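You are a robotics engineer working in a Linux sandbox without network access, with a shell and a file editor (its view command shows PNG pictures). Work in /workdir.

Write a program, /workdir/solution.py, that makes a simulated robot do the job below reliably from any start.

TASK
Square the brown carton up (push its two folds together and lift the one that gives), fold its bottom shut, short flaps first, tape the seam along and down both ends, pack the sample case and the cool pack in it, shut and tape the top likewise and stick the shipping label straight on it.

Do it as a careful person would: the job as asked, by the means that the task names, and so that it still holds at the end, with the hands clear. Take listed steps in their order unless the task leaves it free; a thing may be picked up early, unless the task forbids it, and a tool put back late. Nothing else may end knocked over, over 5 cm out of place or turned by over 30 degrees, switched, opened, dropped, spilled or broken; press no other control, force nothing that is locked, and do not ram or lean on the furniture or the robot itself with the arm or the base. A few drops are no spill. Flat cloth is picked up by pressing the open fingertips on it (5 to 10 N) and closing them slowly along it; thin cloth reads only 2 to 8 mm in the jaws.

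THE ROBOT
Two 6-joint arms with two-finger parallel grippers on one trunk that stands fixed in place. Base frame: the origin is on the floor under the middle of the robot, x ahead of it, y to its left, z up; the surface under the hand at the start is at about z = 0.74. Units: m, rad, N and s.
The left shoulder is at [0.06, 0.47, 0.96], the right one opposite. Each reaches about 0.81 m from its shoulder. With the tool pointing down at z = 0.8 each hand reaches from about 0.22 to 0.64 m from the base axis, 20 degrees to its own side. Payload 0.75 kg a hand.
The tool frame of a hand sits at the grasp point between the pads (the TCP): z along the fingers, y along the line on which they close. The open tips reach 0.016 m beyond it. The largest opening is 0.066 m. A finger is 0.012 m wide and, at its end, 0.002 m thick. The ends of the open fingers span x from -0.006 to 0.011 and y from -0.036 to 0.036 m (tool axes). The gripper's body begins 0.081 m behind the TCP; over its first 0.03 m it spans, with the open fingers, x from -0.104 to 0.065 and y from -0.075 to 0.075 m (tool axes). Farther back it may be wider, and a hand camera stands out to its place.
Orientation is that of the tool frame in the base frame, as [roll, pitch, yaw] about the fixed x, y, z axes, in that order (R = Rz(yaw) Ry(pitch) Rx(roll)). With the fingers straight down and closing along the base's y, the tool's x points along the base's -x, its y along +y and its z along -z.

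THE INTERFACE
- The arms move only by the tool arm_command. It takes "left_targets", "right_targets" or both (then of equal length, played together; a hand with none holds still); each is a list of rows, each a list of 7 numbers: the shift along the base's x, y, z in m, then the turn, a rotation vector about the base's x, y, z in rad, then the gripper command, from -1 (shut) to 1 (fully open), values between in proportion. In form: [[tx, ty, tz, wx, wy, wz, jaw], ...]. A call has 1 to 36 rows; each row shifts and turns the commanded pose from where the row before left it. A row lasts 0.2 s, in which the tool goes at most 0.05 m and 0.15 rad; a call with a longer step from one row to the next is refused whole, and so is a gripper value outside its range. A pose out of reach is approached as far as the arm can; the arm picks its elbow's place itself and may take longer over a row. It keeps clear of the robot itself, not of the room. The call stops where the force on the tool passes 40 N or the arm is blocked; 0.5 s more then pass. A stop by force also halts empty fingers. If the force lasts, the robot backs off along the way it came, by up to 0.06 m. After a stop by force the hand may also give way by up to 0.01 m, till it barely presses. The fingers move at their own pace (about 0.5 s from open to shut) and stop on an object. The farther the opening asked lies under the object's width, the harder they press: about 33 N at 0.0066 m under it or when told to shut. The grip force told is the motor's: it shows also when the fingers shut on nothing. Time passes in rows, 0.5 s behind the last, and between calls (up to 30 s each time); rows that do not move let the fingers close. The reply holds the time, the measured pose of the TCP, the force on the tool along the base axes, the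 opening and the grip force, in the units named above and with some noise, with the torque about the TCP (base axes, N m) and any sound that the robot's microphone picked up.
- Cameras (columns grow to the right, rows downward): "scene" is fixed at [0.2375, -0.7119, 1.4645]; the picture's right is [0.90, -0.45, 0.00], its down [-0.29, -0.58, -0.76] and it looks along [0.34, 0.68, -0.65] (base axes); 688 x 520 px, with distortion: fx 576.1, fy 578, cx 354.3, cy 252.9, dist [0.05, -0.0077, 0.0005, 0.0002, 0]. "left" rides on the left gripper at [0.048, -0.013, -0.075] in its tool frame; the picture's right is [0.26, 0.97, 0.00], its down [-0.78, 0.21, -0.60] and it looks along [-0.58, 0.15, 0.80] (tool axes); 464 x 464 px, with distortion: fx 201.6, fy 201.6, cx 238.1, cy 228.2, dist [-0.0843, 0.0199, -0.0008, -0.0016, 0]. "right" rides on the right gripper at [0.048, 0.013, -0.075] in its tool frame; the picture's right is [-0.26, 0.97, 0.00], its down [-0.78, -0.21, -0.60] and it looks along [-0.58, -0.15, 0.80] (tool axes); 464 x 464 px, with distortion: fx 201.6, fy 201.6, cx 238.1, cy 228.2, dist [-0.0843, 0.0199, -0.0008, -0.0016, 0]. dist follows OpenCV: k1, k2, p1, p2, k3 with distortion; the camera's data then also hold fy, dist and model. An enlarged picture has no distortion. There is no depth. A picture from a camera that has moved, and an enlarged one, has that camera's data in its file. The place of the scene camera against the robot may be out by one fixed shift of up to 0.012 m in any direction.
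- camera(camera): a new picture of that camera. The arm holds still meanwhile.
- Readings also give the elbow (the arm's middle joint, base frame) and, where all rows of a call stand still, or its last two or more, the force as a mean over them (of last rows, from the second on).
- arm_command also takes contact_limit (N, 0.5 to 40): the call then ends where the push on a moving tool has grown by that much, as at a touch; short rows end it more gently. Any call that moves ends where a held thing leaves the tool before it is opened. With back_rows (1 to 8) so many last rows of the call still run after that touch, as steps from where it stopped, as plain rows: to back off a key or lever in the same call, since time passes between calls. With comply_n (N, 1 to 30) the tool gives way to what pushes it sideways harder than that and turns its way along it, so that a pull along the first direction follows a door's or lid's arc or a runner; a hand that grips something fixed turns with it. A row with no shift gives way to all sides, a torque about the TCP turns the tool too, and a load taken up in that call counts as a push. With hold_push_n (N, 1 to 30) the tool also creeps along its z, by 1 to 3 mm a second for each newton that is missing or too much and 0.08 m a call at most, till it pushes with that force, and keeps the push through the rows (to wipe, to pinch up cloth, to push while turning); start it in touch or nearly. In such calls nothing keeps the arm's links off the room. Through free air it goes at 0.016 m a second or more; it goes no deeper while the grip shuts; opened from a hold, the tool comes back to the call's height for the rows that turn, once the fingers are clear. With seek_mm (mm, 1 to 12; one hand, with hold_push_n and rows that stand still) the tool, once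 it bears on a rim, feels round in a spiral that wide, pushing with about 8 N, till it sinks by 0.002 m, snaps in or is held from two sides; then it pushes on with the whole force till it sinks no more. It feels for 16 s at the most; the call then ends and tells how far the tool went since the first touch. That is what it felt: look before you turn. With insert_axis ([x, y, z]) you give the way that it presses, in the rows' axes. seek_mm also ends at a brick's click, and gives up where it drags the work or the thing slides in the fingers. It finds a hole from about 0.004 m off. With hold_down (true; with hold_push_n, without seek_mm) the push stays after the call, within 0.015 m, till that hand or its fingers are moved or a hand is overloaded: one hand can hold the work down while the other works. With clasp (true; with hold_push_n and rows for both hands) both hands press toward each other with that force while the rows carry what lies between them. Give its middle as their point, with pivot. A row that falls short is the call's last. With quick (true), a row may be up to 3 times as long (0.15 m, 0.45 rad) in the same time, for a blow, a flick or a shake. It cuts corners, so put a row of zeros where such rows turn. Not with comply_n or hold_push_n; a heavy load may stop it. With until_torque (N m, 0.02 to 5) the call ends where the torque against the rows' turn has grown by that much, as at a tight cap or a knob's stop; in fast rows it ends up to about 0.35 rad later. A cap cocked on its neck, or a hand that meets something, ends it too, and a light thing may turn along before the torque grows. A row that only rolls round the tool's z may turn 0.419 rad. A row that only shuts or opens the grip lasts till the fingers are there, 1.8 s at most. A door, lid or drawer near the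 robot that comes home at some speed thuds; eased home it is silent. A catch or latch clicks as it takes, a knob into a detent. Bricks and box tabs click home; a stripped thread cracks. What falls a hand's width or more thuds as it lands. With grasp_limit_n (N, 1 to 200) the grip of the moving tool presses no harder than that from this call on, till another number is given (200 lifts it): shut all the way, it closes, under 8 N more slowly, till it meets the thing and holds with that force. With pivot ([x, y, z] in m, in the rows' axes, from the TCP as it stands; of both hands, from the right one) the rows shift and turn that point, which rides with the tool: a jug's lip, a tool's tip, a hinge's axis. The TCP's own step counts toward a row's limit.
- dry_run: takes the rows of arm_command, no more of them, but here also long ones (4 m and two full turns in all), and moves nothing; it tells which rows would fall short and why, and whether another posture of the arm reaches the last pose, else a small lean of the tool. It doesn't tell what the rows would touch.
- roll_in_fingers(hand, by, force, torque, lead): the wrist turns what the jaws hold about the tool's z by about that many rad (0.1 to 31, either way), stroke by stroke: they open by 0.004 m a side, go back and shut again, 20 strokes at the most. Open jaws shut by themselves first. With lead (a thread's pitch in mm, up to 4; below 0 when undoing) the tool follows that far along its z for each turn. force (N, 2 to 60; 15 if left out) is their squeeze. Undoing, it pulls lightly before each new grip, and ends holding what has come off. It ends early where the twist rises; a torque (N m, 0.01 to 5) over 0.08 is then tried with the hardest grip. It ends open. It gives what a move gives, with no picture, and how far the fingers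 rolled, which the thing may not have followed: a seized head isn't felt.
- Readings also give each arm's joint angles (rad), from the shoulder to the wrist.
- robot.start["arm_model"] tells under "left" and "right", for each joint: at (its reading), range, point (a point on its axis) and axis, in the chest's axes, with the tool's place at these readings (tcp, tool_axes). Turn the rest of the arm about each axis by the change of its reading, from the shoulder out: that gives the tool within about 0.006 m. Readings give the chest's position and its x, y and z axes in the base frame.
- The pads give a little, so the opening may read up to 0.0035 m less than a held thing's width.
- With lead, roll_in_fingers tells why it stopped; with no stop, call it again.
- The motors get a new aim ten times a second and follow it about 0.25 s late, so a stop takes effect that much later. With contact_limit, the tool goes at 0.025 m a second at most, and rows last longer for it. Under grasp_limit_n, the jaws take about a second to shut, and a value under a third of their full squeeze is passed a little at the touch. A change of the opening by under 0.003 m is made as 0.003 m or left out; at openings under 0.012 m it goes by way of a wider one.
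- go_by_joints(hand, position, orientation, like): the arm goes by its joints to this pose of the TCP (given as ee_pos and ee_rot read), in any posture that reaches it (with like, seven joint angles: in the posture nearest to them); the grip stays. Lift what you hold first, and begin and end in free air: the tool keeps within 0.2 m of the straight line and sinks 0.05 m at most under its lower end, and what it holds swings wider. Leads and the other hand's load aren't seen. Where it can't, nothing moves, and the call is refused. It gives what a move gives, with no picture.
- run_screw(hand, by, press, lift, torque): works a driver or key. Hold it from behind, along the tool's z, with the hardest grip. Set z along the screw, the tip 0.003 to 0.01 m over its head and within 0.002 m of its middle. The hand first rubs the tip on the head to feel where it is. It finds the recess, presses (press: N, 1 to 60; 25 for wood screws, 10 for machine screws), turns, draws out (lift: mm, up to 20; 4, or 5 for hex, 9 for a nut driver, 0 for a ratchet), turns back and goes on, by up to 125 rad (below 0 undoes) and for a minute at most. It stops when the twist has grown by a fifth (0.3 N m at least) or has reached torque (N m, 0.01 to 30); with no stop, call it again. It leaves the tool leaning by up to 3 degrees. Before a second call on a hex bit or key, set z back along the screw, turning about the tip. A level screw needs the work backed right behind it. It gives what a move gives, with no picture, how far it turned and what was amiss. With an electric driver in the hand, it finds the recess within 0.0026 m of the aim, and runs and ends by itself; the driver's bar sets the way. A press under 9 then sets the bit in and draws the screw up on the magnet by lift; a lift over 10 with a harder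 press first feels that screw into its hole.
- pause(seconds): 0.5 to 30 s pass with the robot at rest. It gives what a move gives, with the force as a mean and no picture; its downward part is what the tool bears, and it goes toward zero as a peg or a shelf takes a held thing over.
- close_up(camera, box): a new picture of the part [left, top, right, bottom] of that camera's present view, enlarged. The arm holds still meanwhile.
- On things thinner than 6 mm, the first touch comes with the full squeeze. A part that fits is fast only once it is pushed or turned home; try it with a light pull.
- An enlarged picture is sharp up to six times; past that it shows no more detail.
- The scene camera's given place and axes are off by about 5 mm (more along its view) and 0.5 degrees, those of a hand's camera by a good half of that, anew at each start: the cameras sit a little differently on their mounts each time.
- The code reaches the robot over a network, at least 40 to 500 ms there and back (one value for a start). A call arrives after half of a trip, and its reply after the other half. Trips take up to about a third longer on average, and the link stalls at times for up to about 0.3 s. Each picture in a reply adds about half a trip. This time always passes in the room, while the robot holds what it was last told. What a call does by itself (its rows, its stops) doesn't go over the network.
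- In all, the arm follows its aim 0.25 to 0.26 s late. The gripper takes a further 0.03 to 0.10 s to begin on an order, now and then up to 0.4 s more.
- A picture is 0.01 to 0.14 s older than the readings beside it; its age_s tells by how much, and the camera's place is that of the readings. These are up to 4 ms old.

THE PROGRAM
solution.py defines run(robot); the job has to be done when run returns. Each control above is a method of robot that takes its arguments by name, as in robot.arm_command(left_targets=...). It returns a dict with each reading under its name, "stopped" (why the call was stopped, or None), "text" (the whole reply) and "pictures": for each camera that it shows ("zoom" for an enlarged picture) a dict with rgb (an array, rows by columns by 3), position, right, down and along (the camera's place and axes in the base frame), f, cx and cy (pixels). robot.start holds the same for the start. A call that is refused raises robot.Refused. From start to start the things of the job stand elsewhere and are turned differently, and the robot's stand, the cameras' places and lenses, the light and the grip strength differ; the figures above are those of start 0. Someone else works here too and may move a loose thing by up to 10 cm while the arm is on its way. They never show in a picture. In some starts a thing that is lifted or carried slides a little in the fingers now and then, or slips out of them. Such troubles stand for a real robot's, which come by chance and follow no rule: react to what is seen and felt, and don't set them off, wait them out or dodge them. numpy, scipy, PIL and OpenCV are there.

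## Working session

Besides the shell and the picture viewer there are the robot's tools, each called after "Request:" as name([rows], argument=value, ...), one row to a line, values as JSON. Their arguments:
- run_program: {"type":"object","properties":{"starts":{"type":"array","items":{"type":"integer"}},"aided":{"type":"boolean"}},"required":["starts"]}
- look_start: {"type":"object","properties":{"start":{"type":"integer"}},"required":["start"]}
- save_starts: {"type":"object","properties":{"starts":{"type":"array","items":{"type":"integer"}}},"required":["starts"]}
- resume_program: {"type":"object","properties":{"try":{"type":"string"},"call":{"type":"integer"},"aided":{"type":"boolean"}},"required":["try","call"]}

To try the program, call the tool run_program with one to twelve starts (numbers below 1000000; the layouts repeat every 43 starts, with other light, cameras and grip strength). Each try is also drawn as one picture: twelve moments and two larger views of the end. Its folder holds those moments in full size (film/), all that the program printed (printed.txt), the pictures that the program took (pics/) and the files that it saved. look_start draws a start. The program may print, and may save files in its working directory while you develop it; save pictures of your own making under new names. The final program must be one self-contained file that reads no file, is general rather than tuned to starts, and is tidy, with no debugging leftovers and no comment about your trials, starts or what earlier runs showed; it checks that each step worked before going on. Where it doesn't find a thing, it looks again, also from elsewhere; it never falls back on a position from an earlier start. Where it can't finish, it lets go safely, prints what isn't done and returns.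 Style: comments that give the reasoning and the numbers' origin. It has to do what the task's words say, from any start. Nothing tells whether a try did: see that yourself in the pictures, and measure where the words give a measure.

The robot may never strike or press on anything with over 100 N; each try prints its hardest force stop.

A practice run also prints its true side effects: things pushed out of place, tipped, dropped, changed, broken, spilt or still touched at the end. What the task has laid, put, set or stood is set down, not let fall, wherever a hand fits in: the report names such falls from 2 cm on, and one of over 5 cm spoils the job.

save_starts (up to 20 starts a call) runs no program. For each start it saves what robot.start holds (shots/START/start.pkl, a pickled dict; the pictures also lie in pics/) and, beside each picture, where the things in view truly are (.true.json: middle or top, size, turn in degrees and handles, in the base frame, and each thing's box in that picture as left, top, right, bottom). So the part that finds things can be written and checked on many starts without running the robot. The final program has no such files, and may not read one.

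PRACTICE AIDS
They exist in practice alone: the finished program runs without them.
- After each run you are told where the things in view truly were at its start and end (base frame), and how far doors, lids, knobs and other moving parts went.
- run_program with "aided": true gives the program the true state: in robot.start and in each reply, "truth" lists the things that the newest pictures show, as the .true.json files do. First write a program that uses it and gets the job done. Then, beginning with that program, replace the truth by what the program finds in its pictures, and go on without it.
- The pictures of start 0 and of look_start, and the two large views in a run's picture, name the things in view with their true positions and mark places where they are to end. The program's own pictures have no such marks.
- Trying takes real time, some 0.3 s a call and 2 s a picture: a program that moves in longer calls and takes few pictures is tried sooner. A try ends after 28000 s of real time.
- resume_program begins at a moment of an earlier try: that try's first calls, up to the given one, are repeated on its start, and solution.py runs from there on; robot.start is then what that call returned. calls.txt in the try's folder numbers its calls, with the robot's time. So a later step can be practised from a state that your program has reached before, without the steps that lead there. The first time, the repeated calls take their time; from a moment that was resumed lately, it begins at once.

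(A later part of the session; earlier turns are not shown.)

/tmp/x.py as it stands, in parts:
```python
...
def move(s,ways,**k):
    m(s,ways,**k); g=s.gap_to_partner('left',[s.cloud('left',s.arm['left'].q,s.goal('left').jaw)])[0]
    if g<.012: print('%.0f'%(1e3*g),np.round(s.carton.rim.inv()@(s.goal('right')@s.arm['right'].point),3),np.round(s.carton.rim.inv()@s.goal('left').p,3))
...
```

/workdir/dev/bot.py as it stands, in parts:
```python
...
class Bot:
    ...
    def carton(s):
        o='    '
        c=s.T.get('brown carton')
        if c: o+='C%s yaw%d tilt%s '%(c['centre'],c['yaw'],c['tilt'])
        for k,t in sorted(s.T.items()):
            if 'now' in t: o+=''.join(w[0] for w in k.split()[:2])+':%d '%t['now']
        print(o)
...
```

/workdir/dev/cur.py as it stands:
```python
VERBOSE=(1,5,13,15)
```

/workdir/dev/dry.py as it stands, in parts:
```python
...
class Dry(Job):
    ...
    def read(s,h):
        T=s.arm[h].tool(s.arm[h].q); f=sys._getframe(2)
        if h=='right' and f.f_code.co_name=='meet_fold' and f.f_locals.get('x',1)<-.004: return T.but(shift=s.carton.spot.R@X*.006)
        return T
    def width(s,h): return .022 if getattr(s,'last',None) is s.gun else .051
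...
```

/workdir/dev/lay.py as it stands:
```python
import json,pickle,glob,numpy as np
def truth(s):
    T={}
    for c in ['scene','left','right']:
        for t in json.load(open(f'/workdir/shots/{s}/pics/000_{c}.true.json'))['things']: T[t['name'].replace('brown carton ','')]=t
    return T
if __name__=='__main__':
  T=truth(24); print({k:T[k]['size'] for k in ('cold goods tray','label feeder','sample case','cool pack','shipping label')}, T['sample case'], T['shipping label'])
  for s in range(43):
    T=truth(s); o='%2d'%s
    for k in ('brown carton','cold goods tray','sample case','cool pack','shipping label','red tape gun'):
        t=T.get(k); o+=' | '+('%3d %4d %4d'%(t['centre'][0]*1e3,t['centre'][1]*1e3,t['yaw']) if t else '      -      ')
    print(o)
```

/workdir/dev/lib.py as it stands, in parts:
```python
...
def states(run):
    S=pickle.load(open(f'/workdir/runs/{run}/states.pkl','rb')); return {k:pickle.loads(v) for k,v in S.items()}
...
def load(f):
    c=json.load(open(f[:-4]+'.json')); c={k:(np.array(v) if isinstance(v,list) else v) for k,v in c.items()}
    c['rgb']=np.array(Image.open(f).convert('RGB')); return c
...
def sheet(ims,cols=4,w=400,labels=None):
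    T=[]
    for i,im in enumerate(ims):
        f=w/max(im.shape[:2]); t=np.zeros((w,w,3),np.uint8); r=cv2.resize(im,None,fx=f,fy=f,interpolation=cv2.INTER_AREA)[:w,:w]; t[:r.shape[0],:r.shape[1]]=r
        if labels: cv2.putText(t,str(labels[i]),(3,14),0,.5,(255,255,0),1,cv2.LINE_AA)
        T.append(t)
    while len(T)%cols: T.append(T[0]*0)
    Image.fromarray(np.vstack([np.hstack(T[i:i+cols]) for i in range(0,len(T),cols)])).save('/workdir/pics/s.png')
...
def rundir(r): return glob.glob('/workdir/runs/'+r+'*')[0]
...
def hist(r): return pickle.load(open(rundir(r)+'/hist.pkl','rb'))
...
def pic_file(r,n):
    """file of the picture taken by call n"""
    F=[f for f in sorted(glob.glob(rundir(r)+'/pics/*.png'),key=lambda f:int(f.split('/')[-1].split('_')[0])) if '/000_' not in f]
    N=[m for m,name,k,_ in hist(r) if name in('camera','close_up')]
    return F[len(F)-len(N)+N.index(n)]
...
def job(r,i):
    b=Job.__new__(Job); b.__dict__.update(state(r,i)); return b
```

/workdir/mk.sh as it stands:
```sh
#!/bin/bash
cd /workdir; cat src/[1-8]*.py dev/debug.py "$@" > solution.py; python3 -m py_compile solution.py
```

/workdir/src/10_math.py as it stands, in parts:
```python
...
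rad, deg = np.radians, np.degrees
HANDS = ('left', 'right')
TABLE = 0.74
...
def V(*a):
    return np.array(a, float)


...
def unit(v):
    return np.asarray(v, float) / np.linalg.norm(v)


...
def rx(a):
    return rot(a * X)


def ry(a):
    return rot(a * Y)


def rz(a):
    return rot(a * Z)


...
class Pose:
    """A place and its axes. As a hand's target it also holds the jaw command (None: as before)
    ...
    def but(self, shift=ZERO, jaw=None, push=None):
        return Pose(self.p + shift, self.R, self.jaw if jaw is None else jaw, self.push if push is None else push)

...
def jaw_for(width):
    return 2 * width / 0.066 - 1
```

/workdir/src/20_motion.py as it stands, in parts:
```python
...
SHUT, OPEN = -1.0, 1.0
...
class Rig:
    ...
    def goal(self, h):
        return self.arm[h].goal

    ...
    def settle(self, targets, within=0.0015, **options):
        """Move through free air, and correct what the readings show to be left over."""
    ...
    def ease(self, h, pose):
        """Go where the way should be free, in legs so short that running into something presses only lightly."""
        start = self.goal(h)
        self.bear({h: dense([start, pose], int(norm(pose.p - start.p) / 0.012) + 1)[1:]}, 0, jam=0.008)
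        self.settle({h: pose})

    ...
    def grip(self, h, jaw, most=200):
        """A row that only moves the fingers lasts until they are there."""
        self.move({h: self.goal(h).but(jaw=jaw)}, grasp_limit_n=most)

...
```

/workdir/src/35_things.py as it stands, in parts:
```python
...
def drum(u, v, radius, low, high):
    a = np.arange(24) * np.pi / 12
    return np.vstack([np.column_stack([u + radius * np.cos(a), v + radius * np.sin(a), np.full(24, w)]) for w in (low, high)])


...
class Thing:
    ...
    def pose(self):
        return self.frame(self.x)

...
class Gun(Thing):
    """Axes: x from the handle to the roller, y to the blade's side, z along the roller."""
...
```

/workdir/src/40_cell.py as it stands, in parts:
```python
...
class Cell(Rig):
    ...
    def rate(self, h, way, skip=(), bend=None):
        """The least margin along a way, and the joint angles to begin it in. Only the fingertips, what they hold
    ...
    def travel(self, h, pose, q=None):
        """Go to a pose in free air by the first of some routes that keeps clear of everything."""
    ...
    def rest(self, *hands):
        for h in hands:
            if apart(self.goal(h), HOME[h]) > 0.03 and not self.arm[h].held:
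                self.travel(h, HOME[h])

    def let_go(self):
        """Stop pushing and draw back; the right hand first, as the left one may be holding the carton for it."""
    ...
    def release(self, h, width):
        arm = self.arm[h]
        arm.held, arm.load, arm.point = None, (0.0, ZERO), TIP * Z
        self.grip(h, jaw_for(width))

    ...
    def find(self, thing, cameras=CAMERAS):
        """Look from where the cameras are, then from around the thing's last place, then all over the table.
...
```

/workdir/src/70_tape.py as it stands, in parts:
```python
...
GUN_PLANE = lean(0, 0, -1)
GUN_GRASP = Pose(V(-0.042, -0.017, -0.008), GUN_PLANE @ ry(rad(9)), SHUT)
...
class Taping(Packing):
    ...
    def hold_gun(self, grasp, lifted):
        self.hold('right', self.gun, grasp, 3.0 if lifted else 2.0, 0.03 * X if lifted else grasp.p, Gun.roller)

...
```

```bash
cd /workdir; cat rs.sh; cat > dev/g1.py <<'EOF'
def extra(b):
    global GUN_GRASP
    gun=b.gun; b.rest(*HANDS)
    def tp():
        g=b.fresh.get('red tape gun'); T=b.read('right'); d=T.R.T@unit(V(*g['handles'][0])-g['centre'])
        return deg(np.arcsin(d[2]))
    for u,w,p in ((-.042,-.008,0),(-.042,-.008,9),(-.042,-.002,0),(-.042,.004,0),(-.042,-.002,9),(-.042,-.011,0),(-.042,-.004,-9),(-.035,-.004,0),(-.042,-.004,20)):
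        G=Pose(V(u,-.017,w),GUN_PLANE@ry(rad(p)),SHUT); take=G.but(jaw=jaw_for(.05))
        try:
            b.find(gun,('right','scene'))
            b.travel('right',gun.pose@take.but(shift=.08*Z),b.rate('right',[gun.pose@take],[gun],1)[1]); b.find(gun,('right','scene'))
            L=gun.pose; b.settle(dict(right=L@take.but(shift=.04*Z))); b.ease('right',L@take); b.grip('right',SHUT); b.hold_gun(G,False); p0=tp()
            nose,roller=Gun.roller-0.029*Z,drum(*Gun.roller[:2],0.012,-0.029,0.026)
            def at(f,roll,z=0):
                R=L.R@rz(rad(-35*f))@ry(rad(40*f))@rx(rad(roll)); P=Pose(L@nose-R@nose,R); return P.but(shift=(TABLE+z-(P@roller)[:,2].min())*Z)@G
            b.move(dict(right=[at(f,74*f) for f in np.linspace(0,1,7)]),step=.02,turn=.08); o=['up %.0f'%(tp()-p0)]
            b.hold_gun(G,True)
            for roll in (74,68,62,56,50,44,38,30):
                b.move(dict(right=at(1,roll,.03)),step=.02,turn=.08); o.append('%d:%.0f'%(roll,tp()-p0))
                if abs(tp()-p0)>7: break
            print('VAR',u,w,p,' '.join(o),'w%.1f'%(1e3*b.width('right')))
            b.move(dict(right=at(1,roll,.004)),step=.01); b.hold_gun(G,False)
            b.move(dict(right=[at(f,roll*f) for f in np.linspace(1,0,7)]),step=.02,turn=.08); b.release('right',.055)
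            b.move(dict(right=b.goal('right').but(shift=.1*Z)))
        except Trouble as e: print('VAR',u,w,p,e); b.let_go()
EOF
./rs.sh 085_start1096 5 5 "" dev/g1.py; grep -E "^== 5" runs/085_start1109/log.txt
```

```text
#!/bin/bash
# rs.sh run step until [verbose steps]: build for a resume and print the call number
cd /workdir; R=$(basename runs/$1*); echo "RESUME=('$R',$2); UNTIL=$3; VERBOSE=($4,)" | sed 's/(,)/()/' > dev/cur.py; ./mk.sh dev/cur.py $5
grep -h "^== $2 " runs/$R/log.txt | tail -1; echo $R
== 5 tape the bottom (call 200, t 348, real 351)
085_start1096
== 5 tape the bottom (call 235, t 351, real 362)
```

Request:
resume_program(try="085_start1096", call=200, aided=true)

```text
start 1096: the program ran to its end; ended at 638 s after 194 calls; force stops 1, the hardest at 40 N; side effects: none; picture: runs/086_start1096/film.png
truly, at the start (base frame, m): brown carton middle [0.368, -0.186, 0.742], turned -82.0 degrees; sample case middle [0.37, 0.033, 0.771], turned -174.0 degrees; brown carton inside top [0.324, -0.192, 0.816], turned -82.0 degrees; cool pack middle [0.358, 0.137, 0.761], turned -174.0 degrees; shipping label middle [0.536, 0.033, 0.815], turned -81.0 degrees; cold goods tray middle [0.364, 0.085, 0.748], turned -174.0 degrees; brown carton back wall middle [0.388, -0.33, 0.751], turned to 178.0 degrees (shut 90.0, open 0.0); brown carton back top flap middle [0.475, -0.318, 0.751], turned to 0.0 degrees (shut 90.0, open 0.0); brown carton back bottom flap middle [0.301, -0.342, 0.751], turned to 0.0 degrees (shut 90.0, open 0.0); brown carton left bottom flap middle [0.281, -0.165, 0.748], turned to 0.0 degrees (shut 90.0, open 0.0); brown carton left wall middle [0.364, -0.154, 0.748], turned to 2.0 degrees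 (shut 90.0, open 0.0); brown carton front top flap middle [0.455, -0.174, 0.742], turned to 0.0 degrees (shut 90.0, open 0.0); brown carton front bottom flap middle [0.282, -0.198, 0.742], turned to 0.0 degrees (shut 90.0, open 0.0); brown carton left top flap middle [0.447, -0.143, 0.748], turned to 0.0 degrees (shut 90.0, open 0.0); red tape gun middle [0.386, -0.575, 0.769], turned -2.0 degrees; label feeder middle [0.562, 0.037, 0.777], turned -81.0 degrees
truly, at the end (base frame, m): brown carton middle [0.389, -0.208, 0.864], turned -3.0 degrees; sample case middle [0.37, 0.034, 0.771], turned -173.0 degrees; brown carton inside top [0.392, -0.134, 0.909], turned -3.0 degrees; cool pack middle [0.358, 0.137, 0.761], turned -173.0 degrees; shipping label middle [0.536, 0.033, 0.815], turned -81.0 degrees; red tape gun middle [0.438, -0.577, 0.769], turned -18.0 degrees; brown carton back bottom flap middle [0.401, -0.09, 0.937], turned to 53.1 degrees (shut 90.0, open 0.0); brown carton back wall middle [0.403, -0.06, 0.864], turned to 92.7 degrees (shut 90.0, open 0.0); cold goods tray middle [0.364, 0.085, 0.748], turned -173.0 degrees; brown carton left bottom flap middle [0.326, -0.132, 0.909], turned to 93.0 degrees (shut 90.0, open 0.0); brown carton left wall middle [0.289, -0.129, 0.864], turned to 87.3 degrees (shut 90.0, open 0.0); brown carton back top flap middle [0.403, -0.061, 0.776], turned to 0.9 degrees (shut 90.0, open 0.0); brown carton right bottom flap middle [0.466, -0.136, 0.908], turned to 93.7 degrees (shut 90.0, open 0.0); brown carton front bottom flap middle [0.39, -0.179, 0.937], turned to 53.0 degrees (shut 90.0, open 0.0); brown carton front top flap middle [0.389, -0.208, 0.776], turned to 0.2 degrees (shut 90.0, open 0.0); label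 feeder middle [0.562, 0.037, 0.777], turned -81.0 degrees
truly, parts that move: brown carton back wall turns from 90 (shut) to 0 (open) degrees: 178 at the start, 45 to 178 on the way, 92.7 at the end; brown carton back top flap turns from 90 (shut) to 0 (open) degrees: 0 at the start, 0 to 2.3 on the way, 0.9 at the end; brown carton back bottom flap turns from 90 (shut) to 0 (open) degrees: 0 at the start, 0 to 90.4 on the way, 53.1 at the end; brown carton left bottom flap turns from 90 (shut) to 0 (open) degrees: 0 at the start, 0 to 153.3 on the way, 93 at the end; brown carton left wall turns from 90 (shut) to 0 (open) degrees: 2 at the start, 2 to 135 on the way, 87.3 at the end; brown carton front top flap turns from 90 (shut) to 0 (open) degrees: 0 at the start, -1 to 0.9 on the way, 0.2 at the end; brown carton front bottom flap turns from 90 (shut) to 0 (open) degrees: 0 at the start, -2 to 90.4 on the way, 53 at the end; brown carton left top flap turns from 90 (shut) to 0 (open) degrees: 0 at the start, 0 to 2.1 on the way, 1.4 at the end
```

```bash
cd /workdir; r=$(ls -d runs/* | tail -1); grep -E "VAR|STOP|CRASH|TROUBLE|Error" $r/log.txt | cut -c1-200
```

```text
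VAR -0.042 -0.008 0 up -2 74:-2 68:-3 62:-4 56:-8 w21.8
VAR -0.042 -0.008 9 up -2 74:-4 68:-15 w22.1
VAR -0.042 -0.002 0 up -3 74:-4 68:-4 62:-4 56:-6 50:-13 w21.8
  STOP 285 stopped in row 8 (right hand): the held thing left the tool; the commanded pose is now the measured one
VAR -0.042 0.004 0 stopped in row 8 (right hand): the held thing left the tool; the commanded pose is now the measured one
VAR -0.042 -0.002 9 up -2 74:-2 68:-2 62:-2 56:-5 50:-15 w21.6
  STOP 324 stopped in row 1 (right hand): the force on the tool passed its limit at 40 N (the readings are from after the stop); the commanded pose is now the measured one
VAR -0.042 -0.011 0 stopped in row 1 (right hand): the force on the tool passed its limit at 40 N (the readings are from after the stop); the commanded pose is now the measured one
VAR -0.042 -0.004 -9 up -3 74:-3 68:-3 62:-4 56:-8 w22.0
VAR -0.035 -0.004 0 up -3 74:-2 68:-2 62:-3 56:-6 50:-14 w21.5
VAR -0.042 -0.004 20 up -1 74:-1 68:-3 62:-10 w22.1
```

```bash
cd /workdir; cat > dev/ends.py <<'EOF'
"""ends.py RUN... : the last views of the carton, cropped"""
exec(open('/workdir/dev/lib.py').read())
ims=[];L=[]
for r in sys.argv[1:]:
    H=hist(r); S=pickle.load(open(rundir(r)+'/states.pkl','rb')); b=job(r,max(k for k in S if k!='scene')); N=[(m,k['camera'],name) for m,name,k,_ in H if name in('camera','close_up')]
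    for m,c,name in N[-5:]:
        p=load(pic_file(r,m)); d=b.carton.pose.p-p['position']; z=d@p['along']; u=p['cx']+p['f']*(d@p['right'])/z; v=p['cy']+p['f']*(d@p['down'])/z; h=int(.14*p['f']/z)
        ims.append(cv2.getRectSubPix(p['rgb'],(2*h,2*h),(float(u),float(v)))); L.append(r[-4:]+c[0])
sheet(ims,5,260,L)
EOF
python3 dev/ends.py 085_start1079 085_start1085 085_start1088 085_start1089 085_start1109
```

```text
(no output)
```

View /workdir/pics/s.png

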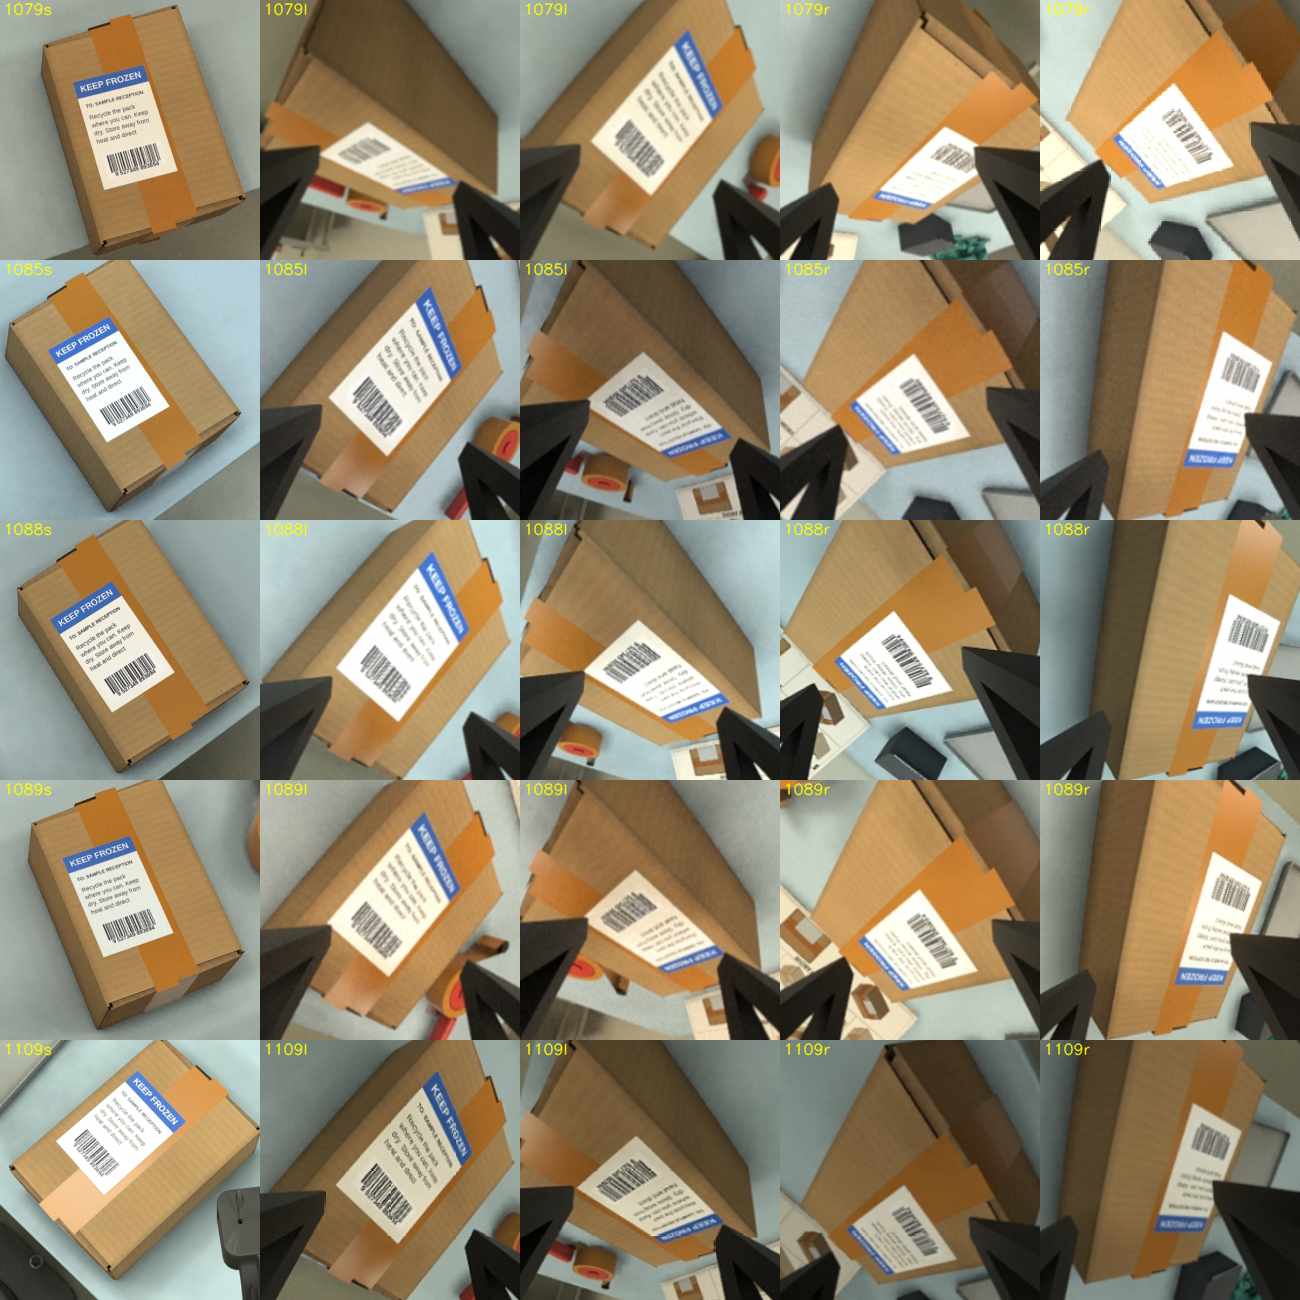

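```bash
cd /workdir && ls src dev && wc -l src/*
```

```text
dev:
base.py
bot.py
c1.py
c2.py
cal.pkl
cmd.py
cur.py
debug.py
debug_old.py
dry.py
e1.py
e10.py
e11.py
e12.py
e13.py
e14.py
e15.py
e16.py
e17.py
e18.py
e19.py
e2.py
e20.py
e21.py
e22.py
e23.py
e24.py
e25.py
e26.py
e27.py
e28.py
e29.py
e3.py
e30.py
e31.py
e32.py
e33.py
e34.py
e35.py
e36.py
e37.py
e38.py
e4.py
e40.py
e41.py
e42.py
e5.py
e6.py
e7.py
e8.py
e9.py
ed.py
edges.pkl
ends.py
f1.py
far.py
fit1.py
fit2.py
fit3.py
fit4.py
g1.py
h.py
known.pkl
known.py
lay.py
lib.py
off.py
p1.py
p2.py
pitch.py
pp.py
reach.py
s0.py
s1.py
s2.py
s3.py
s4.py
s5.py
sat.py
t1.py
t10.py
t11.py
t2.py
t3.py
t4.py
t5.py
t6.py
t7.py
t8.py
t9.py
v1.py
v2.py
v3.py
v4.py
v5.py
v6.py
v7.py
v8.py
vis.py
w.py

src:
10_math.py
20_motion.py
30_vision.py
35_things.py
40_cell.py
50_carton.py
60_flaps.py
65_packing.py
70_tape.py
75_label.py
85_job.py
90_run.py
   120 src/10_math.py
   291 src/20_motion.py
   316 src/30_vision.py
   189 src/35_things.py
   309 src/40_cell.py
   304 src/50_carton.py
   161 src/60_flaps.py
    85 src/65_packing.py
   217 src/70_tape.py
    83 src/75_label.py
    46 src/85_job.py
    13 src/90_run.py
  2134 total
```

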